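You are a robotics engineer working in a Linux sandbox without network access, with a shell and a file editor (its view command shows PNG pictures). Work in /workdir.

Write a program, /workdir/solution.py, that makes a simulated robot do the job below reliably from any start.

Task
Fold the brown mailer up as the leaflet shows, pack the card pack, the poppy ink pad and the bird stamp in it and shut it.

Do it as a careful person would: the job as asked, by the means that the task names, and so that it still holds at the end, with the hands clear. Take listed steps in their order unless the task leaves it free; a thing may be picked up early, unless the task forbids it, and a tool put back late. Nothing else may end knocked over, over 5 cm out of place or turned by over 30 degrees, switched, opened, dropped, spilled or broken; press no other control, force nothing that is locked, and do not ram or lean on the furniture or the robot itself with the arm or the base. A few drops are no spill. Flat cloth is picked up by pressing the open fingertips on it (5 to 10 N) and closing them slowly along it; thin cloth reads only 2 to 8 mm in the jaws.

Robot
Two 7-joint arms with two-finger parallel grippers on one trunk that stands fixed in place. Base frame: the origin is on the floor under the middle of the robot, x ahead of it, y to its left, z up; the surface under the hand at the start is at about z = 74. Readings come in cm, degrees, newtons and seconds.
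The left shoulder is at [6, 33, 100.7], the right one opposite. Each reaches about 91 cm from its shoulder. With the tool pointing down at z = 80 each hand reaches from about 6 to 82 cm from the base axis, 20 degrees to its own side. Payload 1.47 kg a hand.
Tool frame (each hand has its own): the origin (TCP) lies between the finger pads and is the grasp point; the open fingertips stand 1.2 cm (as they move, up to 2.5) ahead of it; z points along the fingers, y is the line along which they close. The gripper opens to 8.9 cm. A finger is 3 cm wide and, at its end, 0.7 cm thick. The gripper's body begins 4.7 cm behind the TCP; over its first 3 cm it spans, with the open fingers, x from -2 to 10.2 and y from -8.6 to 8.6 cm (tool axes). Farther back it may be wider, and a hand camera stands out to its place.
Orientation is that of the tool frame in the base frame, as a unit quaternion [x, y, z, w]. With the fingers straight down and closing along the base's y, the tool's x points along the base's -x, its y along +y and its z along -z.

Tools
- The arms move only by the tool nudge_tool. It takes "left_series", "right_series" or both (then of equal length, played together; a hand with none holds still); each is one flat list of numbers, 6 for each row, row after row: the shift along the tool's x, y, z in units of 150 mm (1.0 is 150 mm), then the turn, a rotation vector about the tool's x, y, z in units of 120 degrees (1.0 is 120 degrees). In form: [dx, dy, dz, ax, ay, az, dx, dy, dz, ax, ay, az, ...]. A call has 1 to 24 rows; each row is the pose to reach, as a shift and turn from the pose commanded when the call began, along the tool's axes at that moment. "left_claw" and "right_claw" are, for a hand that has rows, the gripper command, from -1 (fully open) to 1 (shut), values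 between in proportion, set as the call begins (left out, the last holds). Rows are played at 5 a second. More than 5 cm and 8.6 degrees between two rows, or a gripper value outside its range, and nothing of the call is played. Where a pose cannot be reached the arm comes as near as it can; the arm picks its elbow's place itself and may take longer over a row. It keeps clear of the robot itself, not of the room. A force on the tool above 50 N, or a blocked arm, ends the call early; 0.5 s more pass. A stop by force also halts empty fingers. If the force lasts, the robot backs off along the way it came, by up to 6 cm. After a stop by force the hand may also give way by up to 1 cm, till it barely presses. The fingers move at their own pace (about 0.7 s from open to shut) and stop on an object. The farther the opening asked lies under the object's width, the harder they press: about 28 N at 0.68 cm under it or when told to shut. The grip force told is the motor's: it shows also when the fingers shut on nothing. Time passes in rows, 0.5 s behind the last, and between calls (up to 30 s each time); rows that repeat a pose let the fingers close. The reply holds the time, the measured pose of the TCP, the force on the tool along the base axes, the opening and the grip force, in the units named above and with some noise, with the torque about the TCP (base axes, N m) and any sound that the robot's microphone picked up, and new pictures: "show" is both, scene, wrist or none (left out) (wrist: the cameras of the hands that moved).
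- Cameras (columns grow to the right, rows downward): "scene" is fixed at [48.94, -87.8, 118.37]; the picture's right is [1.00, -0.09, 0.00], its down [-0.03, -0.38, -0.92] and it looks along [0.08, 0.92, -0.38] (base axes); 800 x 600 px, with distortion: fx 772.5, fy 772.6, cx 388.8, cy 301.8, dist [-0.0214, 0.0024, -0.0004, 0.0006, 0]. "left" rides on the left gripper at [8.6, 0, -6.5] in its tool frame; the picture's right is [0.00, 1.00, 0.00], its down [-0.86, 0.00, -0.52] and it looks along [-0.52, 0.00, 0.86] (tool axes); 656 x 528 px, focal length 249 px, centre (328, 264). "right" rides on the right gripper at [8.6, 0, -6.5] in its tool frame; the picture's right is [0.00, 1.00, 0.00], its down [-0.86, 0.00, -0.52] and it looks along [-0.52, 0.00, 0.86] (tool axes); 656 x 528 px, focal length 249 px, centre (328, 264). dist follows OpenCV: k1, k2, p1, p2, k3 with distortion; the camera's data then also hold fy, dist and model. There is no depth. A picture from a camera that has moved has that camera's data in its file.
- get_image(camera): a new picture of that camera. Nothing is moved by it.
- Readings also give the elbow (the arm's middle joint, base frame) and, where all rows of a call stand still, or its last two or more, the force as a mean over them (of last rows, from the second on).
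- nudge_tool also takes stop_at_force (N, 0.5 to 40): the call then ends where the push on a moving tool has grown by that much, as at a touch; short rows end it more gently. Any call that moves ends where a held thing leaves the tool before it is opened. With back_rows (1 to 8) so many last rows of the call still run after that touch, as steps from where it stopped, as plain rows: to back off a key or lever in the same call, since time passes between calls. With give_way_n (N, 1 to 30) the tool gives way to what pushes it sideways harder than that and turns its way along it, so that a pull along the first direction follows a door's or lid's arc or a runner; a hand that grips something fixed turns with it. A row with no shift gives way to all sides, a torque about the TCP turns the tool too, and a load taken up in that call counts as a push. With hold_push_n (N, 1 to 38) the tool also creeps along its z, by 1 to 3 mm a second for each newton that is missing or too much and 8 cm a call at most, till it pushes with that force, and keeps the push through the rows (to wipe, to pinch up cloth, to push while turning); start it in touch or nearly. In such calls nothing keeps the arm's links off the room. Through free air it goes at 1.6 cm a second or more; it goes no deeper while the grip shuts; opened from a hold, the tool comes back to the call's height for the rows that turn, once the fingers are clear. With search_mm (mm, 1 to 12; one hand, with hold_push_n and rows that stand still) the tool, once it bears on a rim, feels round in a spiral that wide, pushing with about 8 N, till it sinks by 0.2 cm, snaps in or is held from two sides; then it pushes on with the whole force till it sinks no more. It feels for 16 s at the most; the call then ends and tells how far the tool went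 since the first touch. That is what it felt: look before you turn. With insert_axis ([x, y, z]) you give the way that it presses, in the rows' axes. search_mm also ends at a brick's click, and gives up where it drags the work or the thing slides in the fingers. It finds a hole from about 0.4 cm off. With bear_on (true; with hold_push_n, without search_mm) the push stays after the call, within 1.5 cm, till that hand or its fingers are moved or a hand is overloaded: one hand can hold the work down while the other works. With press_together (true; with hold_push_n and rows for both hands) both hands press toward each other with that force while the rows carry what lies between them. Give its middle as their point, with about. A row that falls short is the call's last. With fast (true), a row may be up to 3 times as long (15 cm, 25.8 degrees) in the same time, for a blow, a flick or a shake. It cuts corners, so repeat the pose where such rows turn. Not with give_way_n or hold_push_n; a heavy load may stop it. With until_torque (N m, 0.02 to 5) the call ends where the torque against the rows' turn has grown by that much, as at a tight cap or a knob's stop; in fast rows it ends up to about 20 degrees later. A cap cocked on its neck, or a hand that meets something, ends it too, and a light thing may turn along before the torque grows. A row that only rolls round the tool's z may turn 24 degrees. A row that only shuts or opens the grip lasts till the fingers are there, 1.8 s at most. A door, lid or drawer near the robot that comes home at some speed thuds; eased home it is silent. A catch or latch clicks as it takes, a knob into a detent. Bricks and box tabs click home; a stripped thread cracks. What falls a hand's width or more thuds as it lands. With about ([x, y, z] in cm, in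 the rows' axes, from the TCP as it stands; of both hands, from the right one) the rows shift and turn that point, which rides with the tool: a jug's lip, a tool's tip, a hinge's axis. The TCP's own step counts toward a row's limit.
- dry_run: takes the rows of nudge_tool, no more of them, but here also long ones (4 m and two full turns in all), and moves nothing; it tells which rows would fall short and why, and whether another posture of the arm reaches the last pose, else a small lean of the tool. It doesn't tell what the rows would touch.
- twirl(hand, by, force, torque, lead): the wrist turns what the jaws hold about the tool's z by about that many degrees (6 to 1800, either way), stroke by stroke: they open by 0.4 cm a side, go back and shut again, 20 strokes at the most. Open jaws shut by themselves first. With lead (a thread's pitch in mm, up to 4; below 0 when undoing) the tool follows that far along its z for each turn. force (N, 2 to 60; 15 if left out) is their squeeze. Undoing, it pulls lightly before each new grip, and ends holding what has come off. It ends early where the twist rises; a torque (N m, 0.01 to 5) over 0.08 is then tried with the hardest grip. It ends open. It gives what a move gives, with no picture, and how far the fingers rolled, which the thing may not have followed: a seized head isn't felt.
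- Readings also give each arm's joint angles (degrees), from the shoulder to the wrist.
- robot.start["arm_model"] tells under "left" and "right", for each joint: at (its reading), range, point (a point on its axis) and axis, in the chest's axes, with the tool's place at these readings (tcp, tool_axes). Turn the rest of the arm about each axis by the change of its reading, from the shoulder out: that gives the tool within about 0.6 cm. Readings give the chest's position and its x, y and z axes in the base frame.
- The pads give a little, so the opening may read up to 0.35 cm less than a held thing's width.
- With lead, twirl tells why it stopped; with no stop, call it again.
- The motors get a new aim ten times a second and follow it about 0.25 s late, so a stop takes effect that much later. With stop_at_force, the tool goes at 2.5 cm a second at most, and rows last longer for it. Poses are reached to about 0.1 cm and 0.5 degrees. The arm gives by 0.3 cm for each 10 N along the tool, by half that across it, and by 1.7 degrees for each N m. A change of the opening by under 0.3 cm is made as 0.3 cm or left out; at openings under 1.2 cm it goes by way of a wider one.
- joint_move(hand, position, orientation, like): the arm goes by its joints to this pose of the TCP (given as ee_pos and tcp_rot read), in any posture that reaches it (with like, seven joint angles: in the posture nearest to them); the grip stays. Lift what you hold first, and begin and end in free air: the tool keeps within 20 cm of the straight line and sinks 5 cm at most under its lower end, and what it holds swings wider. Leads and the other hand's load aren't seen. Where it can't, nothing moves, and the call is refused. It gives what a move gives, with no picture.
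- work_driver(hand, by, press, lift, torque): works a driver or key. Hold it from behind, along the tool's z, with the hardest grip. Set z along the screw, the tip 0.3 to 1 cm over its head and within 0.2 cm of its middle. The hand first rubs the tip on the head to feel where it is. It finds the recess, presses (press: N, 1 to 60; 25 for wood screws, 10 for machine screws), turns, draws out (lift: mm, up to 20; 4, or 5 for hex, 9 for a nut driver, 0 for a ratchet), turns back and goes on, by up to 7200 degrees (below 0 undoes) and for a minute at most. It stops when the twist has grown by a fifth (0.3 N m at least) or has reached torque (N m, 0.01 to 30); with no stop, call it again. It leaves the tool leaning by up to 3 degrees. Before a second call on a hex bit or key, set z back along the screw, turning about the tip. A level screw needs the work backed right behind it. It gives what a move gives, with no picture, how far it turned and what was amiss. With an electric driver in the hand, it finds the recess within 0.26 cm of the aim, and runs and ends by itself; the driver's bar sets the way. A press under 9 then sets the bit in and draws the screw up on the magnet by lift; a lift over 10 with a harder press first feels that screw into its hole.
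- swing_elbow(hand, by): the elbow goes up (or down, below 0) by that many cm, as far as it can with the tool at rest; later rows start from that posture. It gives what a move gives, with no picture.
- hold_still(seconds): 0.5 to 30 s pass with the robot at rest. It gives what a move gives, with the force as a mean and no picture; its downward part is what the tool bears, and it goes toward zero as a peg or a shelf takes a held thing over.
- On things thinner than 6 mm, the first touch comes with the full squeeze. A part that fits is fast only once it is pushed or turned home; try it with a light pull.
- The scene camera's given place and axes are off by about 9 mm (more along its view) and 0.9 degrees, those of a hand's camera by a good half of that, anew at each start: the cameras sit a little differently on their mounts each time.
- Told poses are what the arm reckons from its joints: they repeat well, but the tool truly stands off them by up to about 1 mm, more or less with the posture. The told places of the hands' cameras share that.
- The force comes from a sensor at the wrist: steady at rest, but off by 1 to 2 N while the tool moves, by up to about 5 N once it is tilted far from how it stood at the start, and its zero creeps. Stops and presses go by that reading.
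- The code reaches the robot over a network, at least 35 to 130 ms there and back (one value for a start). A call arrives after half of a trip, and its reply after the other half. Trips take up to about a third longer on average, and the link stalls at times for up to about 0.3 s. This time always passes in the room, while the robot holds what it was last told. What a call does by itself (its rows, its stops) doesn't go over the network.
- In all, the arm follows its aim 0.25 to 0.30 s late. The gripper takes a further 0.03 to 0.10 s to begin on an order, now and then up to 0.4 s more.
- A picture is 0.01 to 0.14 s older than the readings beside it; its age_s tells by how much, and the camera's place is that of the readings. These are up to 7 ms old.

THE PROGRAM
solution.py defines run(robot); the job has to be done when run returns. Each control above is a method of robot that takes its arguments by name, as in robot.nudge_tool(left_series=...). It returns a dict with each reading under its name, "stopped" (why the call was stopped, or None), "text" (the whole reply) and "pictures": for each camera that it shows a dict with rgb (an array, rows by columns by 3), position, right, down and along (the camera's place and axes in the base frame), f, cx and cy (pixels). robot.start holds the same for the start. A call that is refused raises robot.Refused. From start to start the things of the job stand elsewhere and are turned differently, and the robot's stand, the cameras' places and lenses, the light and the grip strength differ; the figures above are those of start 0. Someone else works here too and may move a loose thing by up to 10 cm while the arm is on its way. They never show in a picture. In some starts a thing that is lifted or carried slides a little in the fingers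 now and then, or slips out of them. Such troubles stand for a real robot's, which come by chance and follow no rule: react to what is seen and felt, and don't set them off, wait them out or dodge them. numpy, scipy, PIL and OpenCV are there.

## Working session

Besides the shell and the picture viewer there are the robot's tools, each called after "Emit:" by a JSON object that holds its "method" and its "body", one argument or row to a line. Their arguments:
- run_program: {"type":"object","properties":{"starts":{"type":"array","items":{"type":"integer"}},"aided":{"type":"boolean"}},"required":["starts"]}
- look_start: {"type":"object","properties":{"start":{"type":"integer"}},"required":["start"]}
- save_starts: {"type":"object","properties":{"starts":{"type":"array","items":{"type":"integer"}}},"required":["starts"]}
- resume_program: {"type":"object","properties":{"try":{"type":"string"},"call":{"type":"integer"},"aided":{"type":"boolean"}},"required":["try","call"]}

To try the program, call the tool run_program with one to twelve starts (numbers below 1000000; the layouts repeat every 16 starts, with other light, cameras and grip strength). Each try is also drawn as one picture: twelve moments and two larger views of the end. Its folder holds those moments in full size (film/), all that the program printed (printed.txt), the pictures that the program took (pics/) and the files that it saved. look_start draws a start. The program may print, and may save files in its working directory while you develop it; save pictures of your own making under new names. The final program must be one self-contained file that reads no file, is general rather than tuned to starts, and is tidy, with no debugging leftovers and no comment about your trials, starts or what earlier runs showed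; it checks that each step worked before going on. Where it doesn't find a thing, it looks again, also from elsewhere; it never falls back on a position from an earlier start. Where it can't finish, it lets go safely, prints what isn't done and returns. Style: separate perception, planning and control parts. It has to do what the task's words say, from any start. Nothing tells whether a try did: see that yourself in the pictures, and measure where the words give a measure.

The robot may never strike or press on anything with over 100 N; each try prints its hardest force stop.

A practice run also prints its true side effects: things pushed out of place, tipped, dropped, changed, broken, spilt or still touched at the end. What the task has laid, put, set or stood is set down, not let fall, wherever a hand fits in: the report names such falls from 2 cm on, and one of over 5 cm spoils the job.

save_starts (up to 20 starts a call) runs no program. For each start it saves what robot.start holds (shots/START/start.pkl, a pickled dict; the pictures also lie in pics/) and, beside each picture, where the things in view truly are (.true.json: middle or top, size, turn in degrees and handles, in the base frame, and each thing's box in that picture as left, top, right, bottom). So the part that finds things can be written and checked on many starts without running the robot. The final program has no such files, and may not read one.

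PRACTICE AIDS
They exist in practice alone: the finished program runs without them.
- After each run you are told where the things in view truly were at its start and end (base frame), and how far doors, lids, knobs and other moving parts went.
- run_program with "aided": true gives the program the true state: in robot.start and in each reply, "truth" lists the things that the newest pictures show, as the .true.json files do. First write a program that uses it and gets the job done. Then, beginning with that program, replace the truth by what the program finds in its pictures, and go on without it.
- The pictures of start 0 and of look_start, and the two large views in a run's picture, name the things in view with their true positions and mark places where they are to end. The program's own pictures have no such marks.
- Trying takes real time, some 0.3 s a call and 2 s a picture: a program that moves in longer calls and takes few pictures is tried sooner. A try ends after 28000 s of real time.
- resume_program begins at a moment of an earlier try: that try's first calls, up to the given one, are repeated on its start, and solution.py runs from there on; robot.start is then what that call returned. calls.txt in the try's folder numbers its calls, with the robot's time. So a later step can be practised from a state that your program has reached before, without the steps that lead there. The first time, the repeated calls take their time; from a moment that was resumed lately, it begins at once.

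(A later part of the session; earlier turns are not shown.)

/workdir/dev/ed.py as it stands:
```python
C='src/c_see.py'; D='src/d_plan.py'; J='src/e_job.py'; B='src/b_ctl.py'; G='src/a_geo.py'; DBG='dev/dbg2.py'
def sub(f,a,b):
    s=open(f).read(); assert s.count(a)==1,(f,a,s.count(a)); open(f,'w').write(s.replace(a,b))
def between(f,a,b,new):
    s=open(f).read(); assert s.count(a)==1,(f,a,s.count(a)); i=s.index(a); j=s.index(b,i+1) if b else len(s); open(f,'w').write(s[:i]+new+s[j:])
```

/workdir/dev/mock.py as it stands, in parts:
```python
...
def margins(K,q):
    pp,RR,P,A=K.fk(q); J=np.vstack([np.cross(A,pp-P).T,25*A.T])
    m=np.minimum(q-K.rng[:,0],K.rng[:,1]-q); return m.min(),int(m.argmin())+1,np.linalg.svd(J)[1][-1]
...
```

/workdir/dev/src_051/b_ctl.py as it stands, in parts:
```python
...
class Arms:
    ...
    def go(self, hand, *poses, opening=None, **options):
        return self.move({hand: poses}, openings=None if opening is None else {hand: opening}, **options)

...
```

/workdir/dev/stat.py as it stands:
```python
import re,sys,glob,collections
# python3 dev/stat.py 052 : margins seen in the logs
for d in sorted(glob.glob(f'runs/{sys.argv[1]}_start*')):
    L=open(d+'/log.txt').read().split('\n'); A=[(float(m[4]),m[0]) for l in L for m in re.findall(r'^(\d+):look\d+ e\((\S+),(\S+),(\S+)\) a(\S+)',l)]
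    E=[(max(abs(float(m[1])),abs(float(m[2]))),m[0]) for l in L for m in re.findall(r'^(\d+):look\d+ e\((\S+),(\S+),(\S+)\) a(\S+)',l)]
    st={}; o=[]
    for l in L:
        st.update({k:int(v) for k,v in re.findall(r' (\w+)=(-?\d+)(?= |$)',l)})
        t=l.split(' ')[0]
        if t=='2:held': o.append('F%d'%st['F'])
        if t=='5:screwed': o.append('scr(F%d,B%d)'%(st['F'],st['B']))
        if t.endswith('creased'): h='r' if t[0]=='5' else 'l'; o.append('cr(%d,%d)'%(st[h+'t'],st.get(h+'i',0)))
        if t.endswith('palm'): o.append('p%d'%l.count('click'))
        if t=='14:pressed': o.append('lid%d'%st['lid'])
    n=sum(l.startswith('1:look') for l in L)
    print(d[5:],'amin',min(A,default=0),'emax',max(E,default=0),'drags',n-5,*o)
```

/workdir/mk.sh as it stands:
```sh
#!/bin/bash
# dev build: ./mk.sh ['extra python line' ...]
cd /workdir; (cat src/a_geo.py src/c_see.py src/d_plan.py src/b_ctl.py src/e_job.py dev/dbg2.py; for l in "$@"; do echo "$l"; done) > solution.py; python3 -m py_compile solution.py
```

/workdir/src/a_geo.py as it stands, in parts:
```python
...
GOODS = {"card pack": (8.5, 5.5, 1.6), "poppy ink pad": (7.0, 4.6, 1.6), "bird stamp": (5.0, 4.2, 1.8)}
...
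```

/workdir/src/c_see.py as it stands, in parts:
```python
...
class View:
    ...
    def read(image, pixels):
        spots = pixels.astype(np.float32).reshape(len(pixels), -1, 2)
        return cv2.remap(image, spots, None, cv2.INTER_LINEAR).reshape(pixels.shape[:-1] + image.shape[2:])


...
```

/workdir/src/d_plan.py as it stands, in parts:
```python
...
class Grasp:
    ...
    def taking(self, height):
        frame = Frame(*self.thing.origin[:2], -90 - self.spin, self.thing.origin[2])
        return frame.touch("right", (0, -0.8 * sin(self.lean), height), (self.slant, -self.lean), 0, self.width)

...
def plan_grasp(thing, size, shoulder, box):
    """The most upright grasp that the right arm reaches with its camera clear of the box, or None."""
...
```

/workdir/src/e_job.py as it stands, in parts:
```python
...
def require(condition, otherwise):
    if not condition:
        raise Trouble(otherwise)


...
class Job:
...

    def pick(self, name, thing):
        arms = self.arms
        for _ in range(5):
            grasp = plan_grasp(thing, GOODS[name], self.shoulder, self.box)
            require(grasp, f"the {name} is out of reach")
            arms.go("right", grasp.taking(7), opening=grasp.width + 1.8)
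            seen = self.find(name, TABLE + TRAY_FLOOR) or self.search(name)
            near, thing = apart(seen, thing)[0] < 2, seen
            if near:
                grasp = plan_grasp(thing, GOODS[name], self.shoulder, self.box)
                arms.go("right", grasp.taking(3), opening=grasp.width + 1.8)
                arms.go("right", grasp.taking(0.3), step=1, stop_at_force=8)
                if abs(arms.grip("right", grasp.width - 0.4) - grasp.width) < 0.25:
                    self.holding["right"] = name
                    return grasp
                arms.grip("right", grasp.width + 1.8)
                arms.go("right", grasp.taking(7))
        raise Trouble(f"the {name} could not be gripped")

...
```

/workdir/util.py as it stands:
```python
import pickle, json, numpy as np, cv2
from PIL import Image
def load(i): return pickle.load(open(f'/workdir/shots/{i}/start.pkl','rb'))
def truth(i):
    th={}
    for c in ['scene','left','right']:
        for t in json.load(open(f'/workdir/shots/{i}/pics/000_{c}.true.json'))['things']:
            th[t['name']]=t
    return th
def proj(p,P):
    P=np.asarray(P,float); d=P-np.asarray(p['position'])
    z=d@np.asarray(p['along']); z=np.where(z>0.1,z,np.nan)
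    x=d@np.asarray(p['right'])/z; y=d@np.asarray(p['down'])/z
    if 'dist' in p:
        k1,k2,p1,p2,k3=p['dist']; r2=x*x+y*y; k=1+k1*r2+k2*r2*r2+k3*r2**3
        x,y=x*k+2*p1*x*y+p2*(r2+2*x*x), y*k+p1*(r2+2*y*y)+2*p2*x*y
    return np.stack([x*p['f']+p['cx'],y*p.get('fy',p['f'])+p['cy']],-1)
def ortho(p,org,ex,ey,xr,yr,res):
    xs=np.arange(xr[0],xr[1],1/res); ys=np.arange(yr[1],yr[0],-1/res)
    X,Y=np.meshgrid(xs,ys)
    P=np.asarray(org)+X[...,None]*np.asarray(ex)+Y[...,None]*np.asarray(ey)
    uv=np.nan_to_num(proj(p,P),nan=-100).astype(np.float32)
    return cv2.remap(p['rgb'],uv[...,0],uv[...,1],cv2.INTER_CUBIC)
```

```bash
cd /workdir && for s in 11 0 12 13; do grep -E '^5:' runs/052_start$s/log.txt | sed -e 's/<row.*//' | cut -c1-175; echo; done
```

```text
5:look19 e(0.1,-0.2,-0) a1.00  #142 t222 |l[-9.5 0.0 1.6] F[0 -0 0] w0.32 | F=81 lfe=90 B=83 lbe=90 c=(46.6,25.2,-90,0)
5:seated #145 t226 |l[-9.5 0.1 1.6] F[-0 -0 0] w0.32 | ro=15 ri=6 rt=7 c=(46.6,25.2,-90,1)
5:look20 e(0.1,-0.2,-0) a0.99 rt+4 #149 t231 |l[-9.5 0.1 1.6] F[-1 -1 0] w0.32 |r[10.8 -0.4 9.6] F[0 1 -0] | ro=88 rfe=89 rbe=89 ri=3 rt=4 c=(46.4,25.3,-91,0)
5:screwed #153 t235 |l[-9.4 0.1 1.1] F[-0 1 4] w0.32 |r[10.8 -0.4 9.6] F[0 1 0] | B=89
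5:creased #154 t238 |l[-9.4 0.1 1.0] F[-2 -1 4] w0.32 |r[7.2 -0.5 7.1] F[0 0 4] | ro=90 ri=8 rt=96 c=(46.3,25.4,-92,0)
5:closed #161 t248 |l[-9.4 0.2 1.0] F[-1 1 4] w0.32 |r[9.5 -1.0 1.9] F[-1 1 5] w0.96 | F=86 ri=105 rt=75 rw=7 c=(46.6,25.3,-90,0)
5:palm #163 t252 |l[-9.4 0.2 1.0] F[-1 1 4] w0.32 |r[9.4 -1.0 0.5] F[4 -3 16] w1.28 | ri=95 rt=85 <heard: click, click>

5:look18 e(0.1,-0.2,-0) a1.00  #135 t232 |l[-9.5 -0.2 1.7] F[-0 -1 2] w0.32 | F=82 lfe=90 B=84 lbe=90 c=(47.1,25.4,-92,0)
5:seated #138 t237 |l[-9.6 -0.0 1.6] F[-0 0 3] w0.27 | ro=14 rt=7 ri=6 c=(47.1,25.3,-91,0)
5:look19 e(-0.0,-0.2,-0) a0.88  #142 t241 |l[-9.5 -0.1 1.7] F[-1 -1 3] w0.32 |r[10.8 -0.6 9.5] F[1 0 0] | rfe=89 ro=87 rt=4 rbe=89 ri=4 c=(47.0,25.4,-92,0)
5:screwed #146 t245 |l[-9.5 -0.1 1.2] F[-1 -1 5] w0.32 |r[10.8 -0.6 9.6] F[1 0 0] | F=86
5:creased #147 t248 |l[-9.5 -0.0 1.2] F[-1 -1 5] w0.32 |r[7.3 -0.5 7.1] F[1 0 4] | ro=90 rt=97 ri=9
5:closed #154 t260 |l[-9.5 0.0 1.2] F[-2 0 4] w0.32 |r[9.5 -0.8 2.0] F[0 -1 7] w0.97 | B=88 rt=75 ri=105 rw=8 c=(47.1,25.5,-91,0)
5:palm #156 t264 |l[-9.5 -0.1 1.2] F[-1 1 4] w0.32 |r[9.4 -1.0 0.6] F[5 -5 16] w1.24 | rt=87 ri=93 <heard: click, click>

5:look20 e(0.2,0.0,1) a0.99  #151 t244 |l[-9.6 -0.3 1.8] F[-0 -1 2] w0.32 |r[23.0 -0.6 14.0] F[1 1 -3] | lfe=90 F=82 lbe=90 B=83 c=(46.9,25.4,-91,0)
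5:seated #154 t250 |l[-9.6 -0.2 1.8] F[-1 -0 3] w0.29 |r[22.2 -0.7 2.9] F[1 1 -3] | ro=14 rt=7 ri=6 c=(47.0,25.4,-90,1)
5:look21 e(0.1,-0.0,0) a1.00 rt+4 #158 t254 |l[-9.5 -0.3 1.8] F[-1 -0 3] w0.32 |r[10.9 -0.4 9.5] F[1 1 -2] | rfe=89 ro=87 rt=4 rbe=89 ri=4 c=(46.9,25.5,-91,0)
5:screwed #161 t257 |l[-9.4 -0.2 1.3] F[-2 -2 6] w0.32 |r[10.9 -0.4 9.5] F[1 1 -2] | F=86
5:creased #162 t260 |l[-9.4 -0.2 1.3] F[-2 -2 5] w0.32 |r[7.2 -0.6 7.0] F[1 -0 4] | ro=90 rt=99 ri=8
5:closed #169 t270 |l[-9.5 -0.3 1.3] F[-1 1 3] w0.32 |r[9.5 -0.9 1.8] F[-1 0 5] w0.96 | B=88 rt=76 ri=104 c=(47.1,25.5,-90,0)
5:palm #171 t274 |l[-9.5 -0.2 1.3] F[-2 2 2] w0.32 |r[9.4 -0.8 0.6] F[6 -6 18] w1.28 | rt=87 ri=93 <heard: click, click>

5:look19 e(0.1,-0.0,0) a1.00  #142 t220 |l[-9.5 -0.1 1.6] F[-0 0 -0] w0.33 | B=83 lbe=90 F=82 lfe=90 c=(46.8,25.4,-92,0)
5:seated #145 t224 |l[-9.5 -0.0 1.7] F[-0 0 0] w0.3 | ro=15 rt=7 ri=6 c=(46.9,25.3,-91,1)
5:look20 e(0.0,-0.0,-0) a0.98 rt+4 #149 t228 |l[-9.5 0.0 1.7] F[-1 0 0] w0.33 |r[10.7 -0.3 9.4] F[1 0 -0] | ro=88 rbe=89 rfe=89 rt=4 ri=3 c=(46.7,25.4,-92,0)
5:screwed #153 t232 |l[-9.5 0.1 1.3] F[-1 -1 4] w0.33 |r[10.7 -0.3 9.5] F[0 0 0] | B=87
5:creased #154 t235 |l[-9.4 0.1 1.2] F[-2 -1 4] w0.33 |r[7.4 -0.5 7.0] F[1 0 4] | ro=90 rt=99 ri=8 c=(46.7,25.6,-92,0)
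5:closed #161 t246 |l[-9.5 0.1 1.2] F[-1 0 3] w0.33 |r[9.5 -0.8 1.8] F[-1 -1 6] w0.96 | F=86 rt=76 ri=104 c=(46.8,25.4,-91,0)
5:palm #163 t250 |l[-9.5 0.1 1.3] F[-1 1 3] w0.3 |r[9.3 -0.8 0.5] F[4 -4 16] w1.26 | rt=87 ri=92 <heard: click, click>
```

```bash
cd /workdir && cat > /tmp/e.py <<'EOF'
exec(open('dev/ed.py').read())
sub(J,'''    def pick(self, name, thing):
        arms = self.arms
        for _ in range(5):
            grasp = plan_grasp(thing, GOODS[name], self.shoulder, self.box)
            require(grasp, f"the {name} is out of reach")
''','''    def choose_grasp(self, name, thing):
        grasp = plan_grasp(thing, GOODS[name], self.shoulder, self.box)
        require(grasp, f"the {name} is out of reach")
        return grasp

    def pick(self, name, thing):
        """Looks once more from close above the thing, and grips it if it still lies there."""
        arms = self.arms
        for _ in range(5):
            grasp = self.choose_grasp(name, thing)
''')
sub(J,'''                grasp = plan_grasp(thing, GOODS[name], self.shoulder, self.box)
                arms.go("right", grasp.taking(3)''','''                grasp = self.choose_grasp(name, thing)
                arms.go("right", grasp.taking(3)''')
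EOF
python3 /tmp/e.py && ./mk.sh 'USE_TRUTH=False' && python3 dev/mock2.py 9 39.25 q | cut -c1-200
```

```text
9 t 461 {'8': (3.1, 'right outer wall', 'fing2', '[17 -2 7]'), '9': (3.2, 'right wall top', 'fing', '[13 -2 13]'), '10': (2.6, 'right inner wall', 'fing', '[13 -3 13]')}
```

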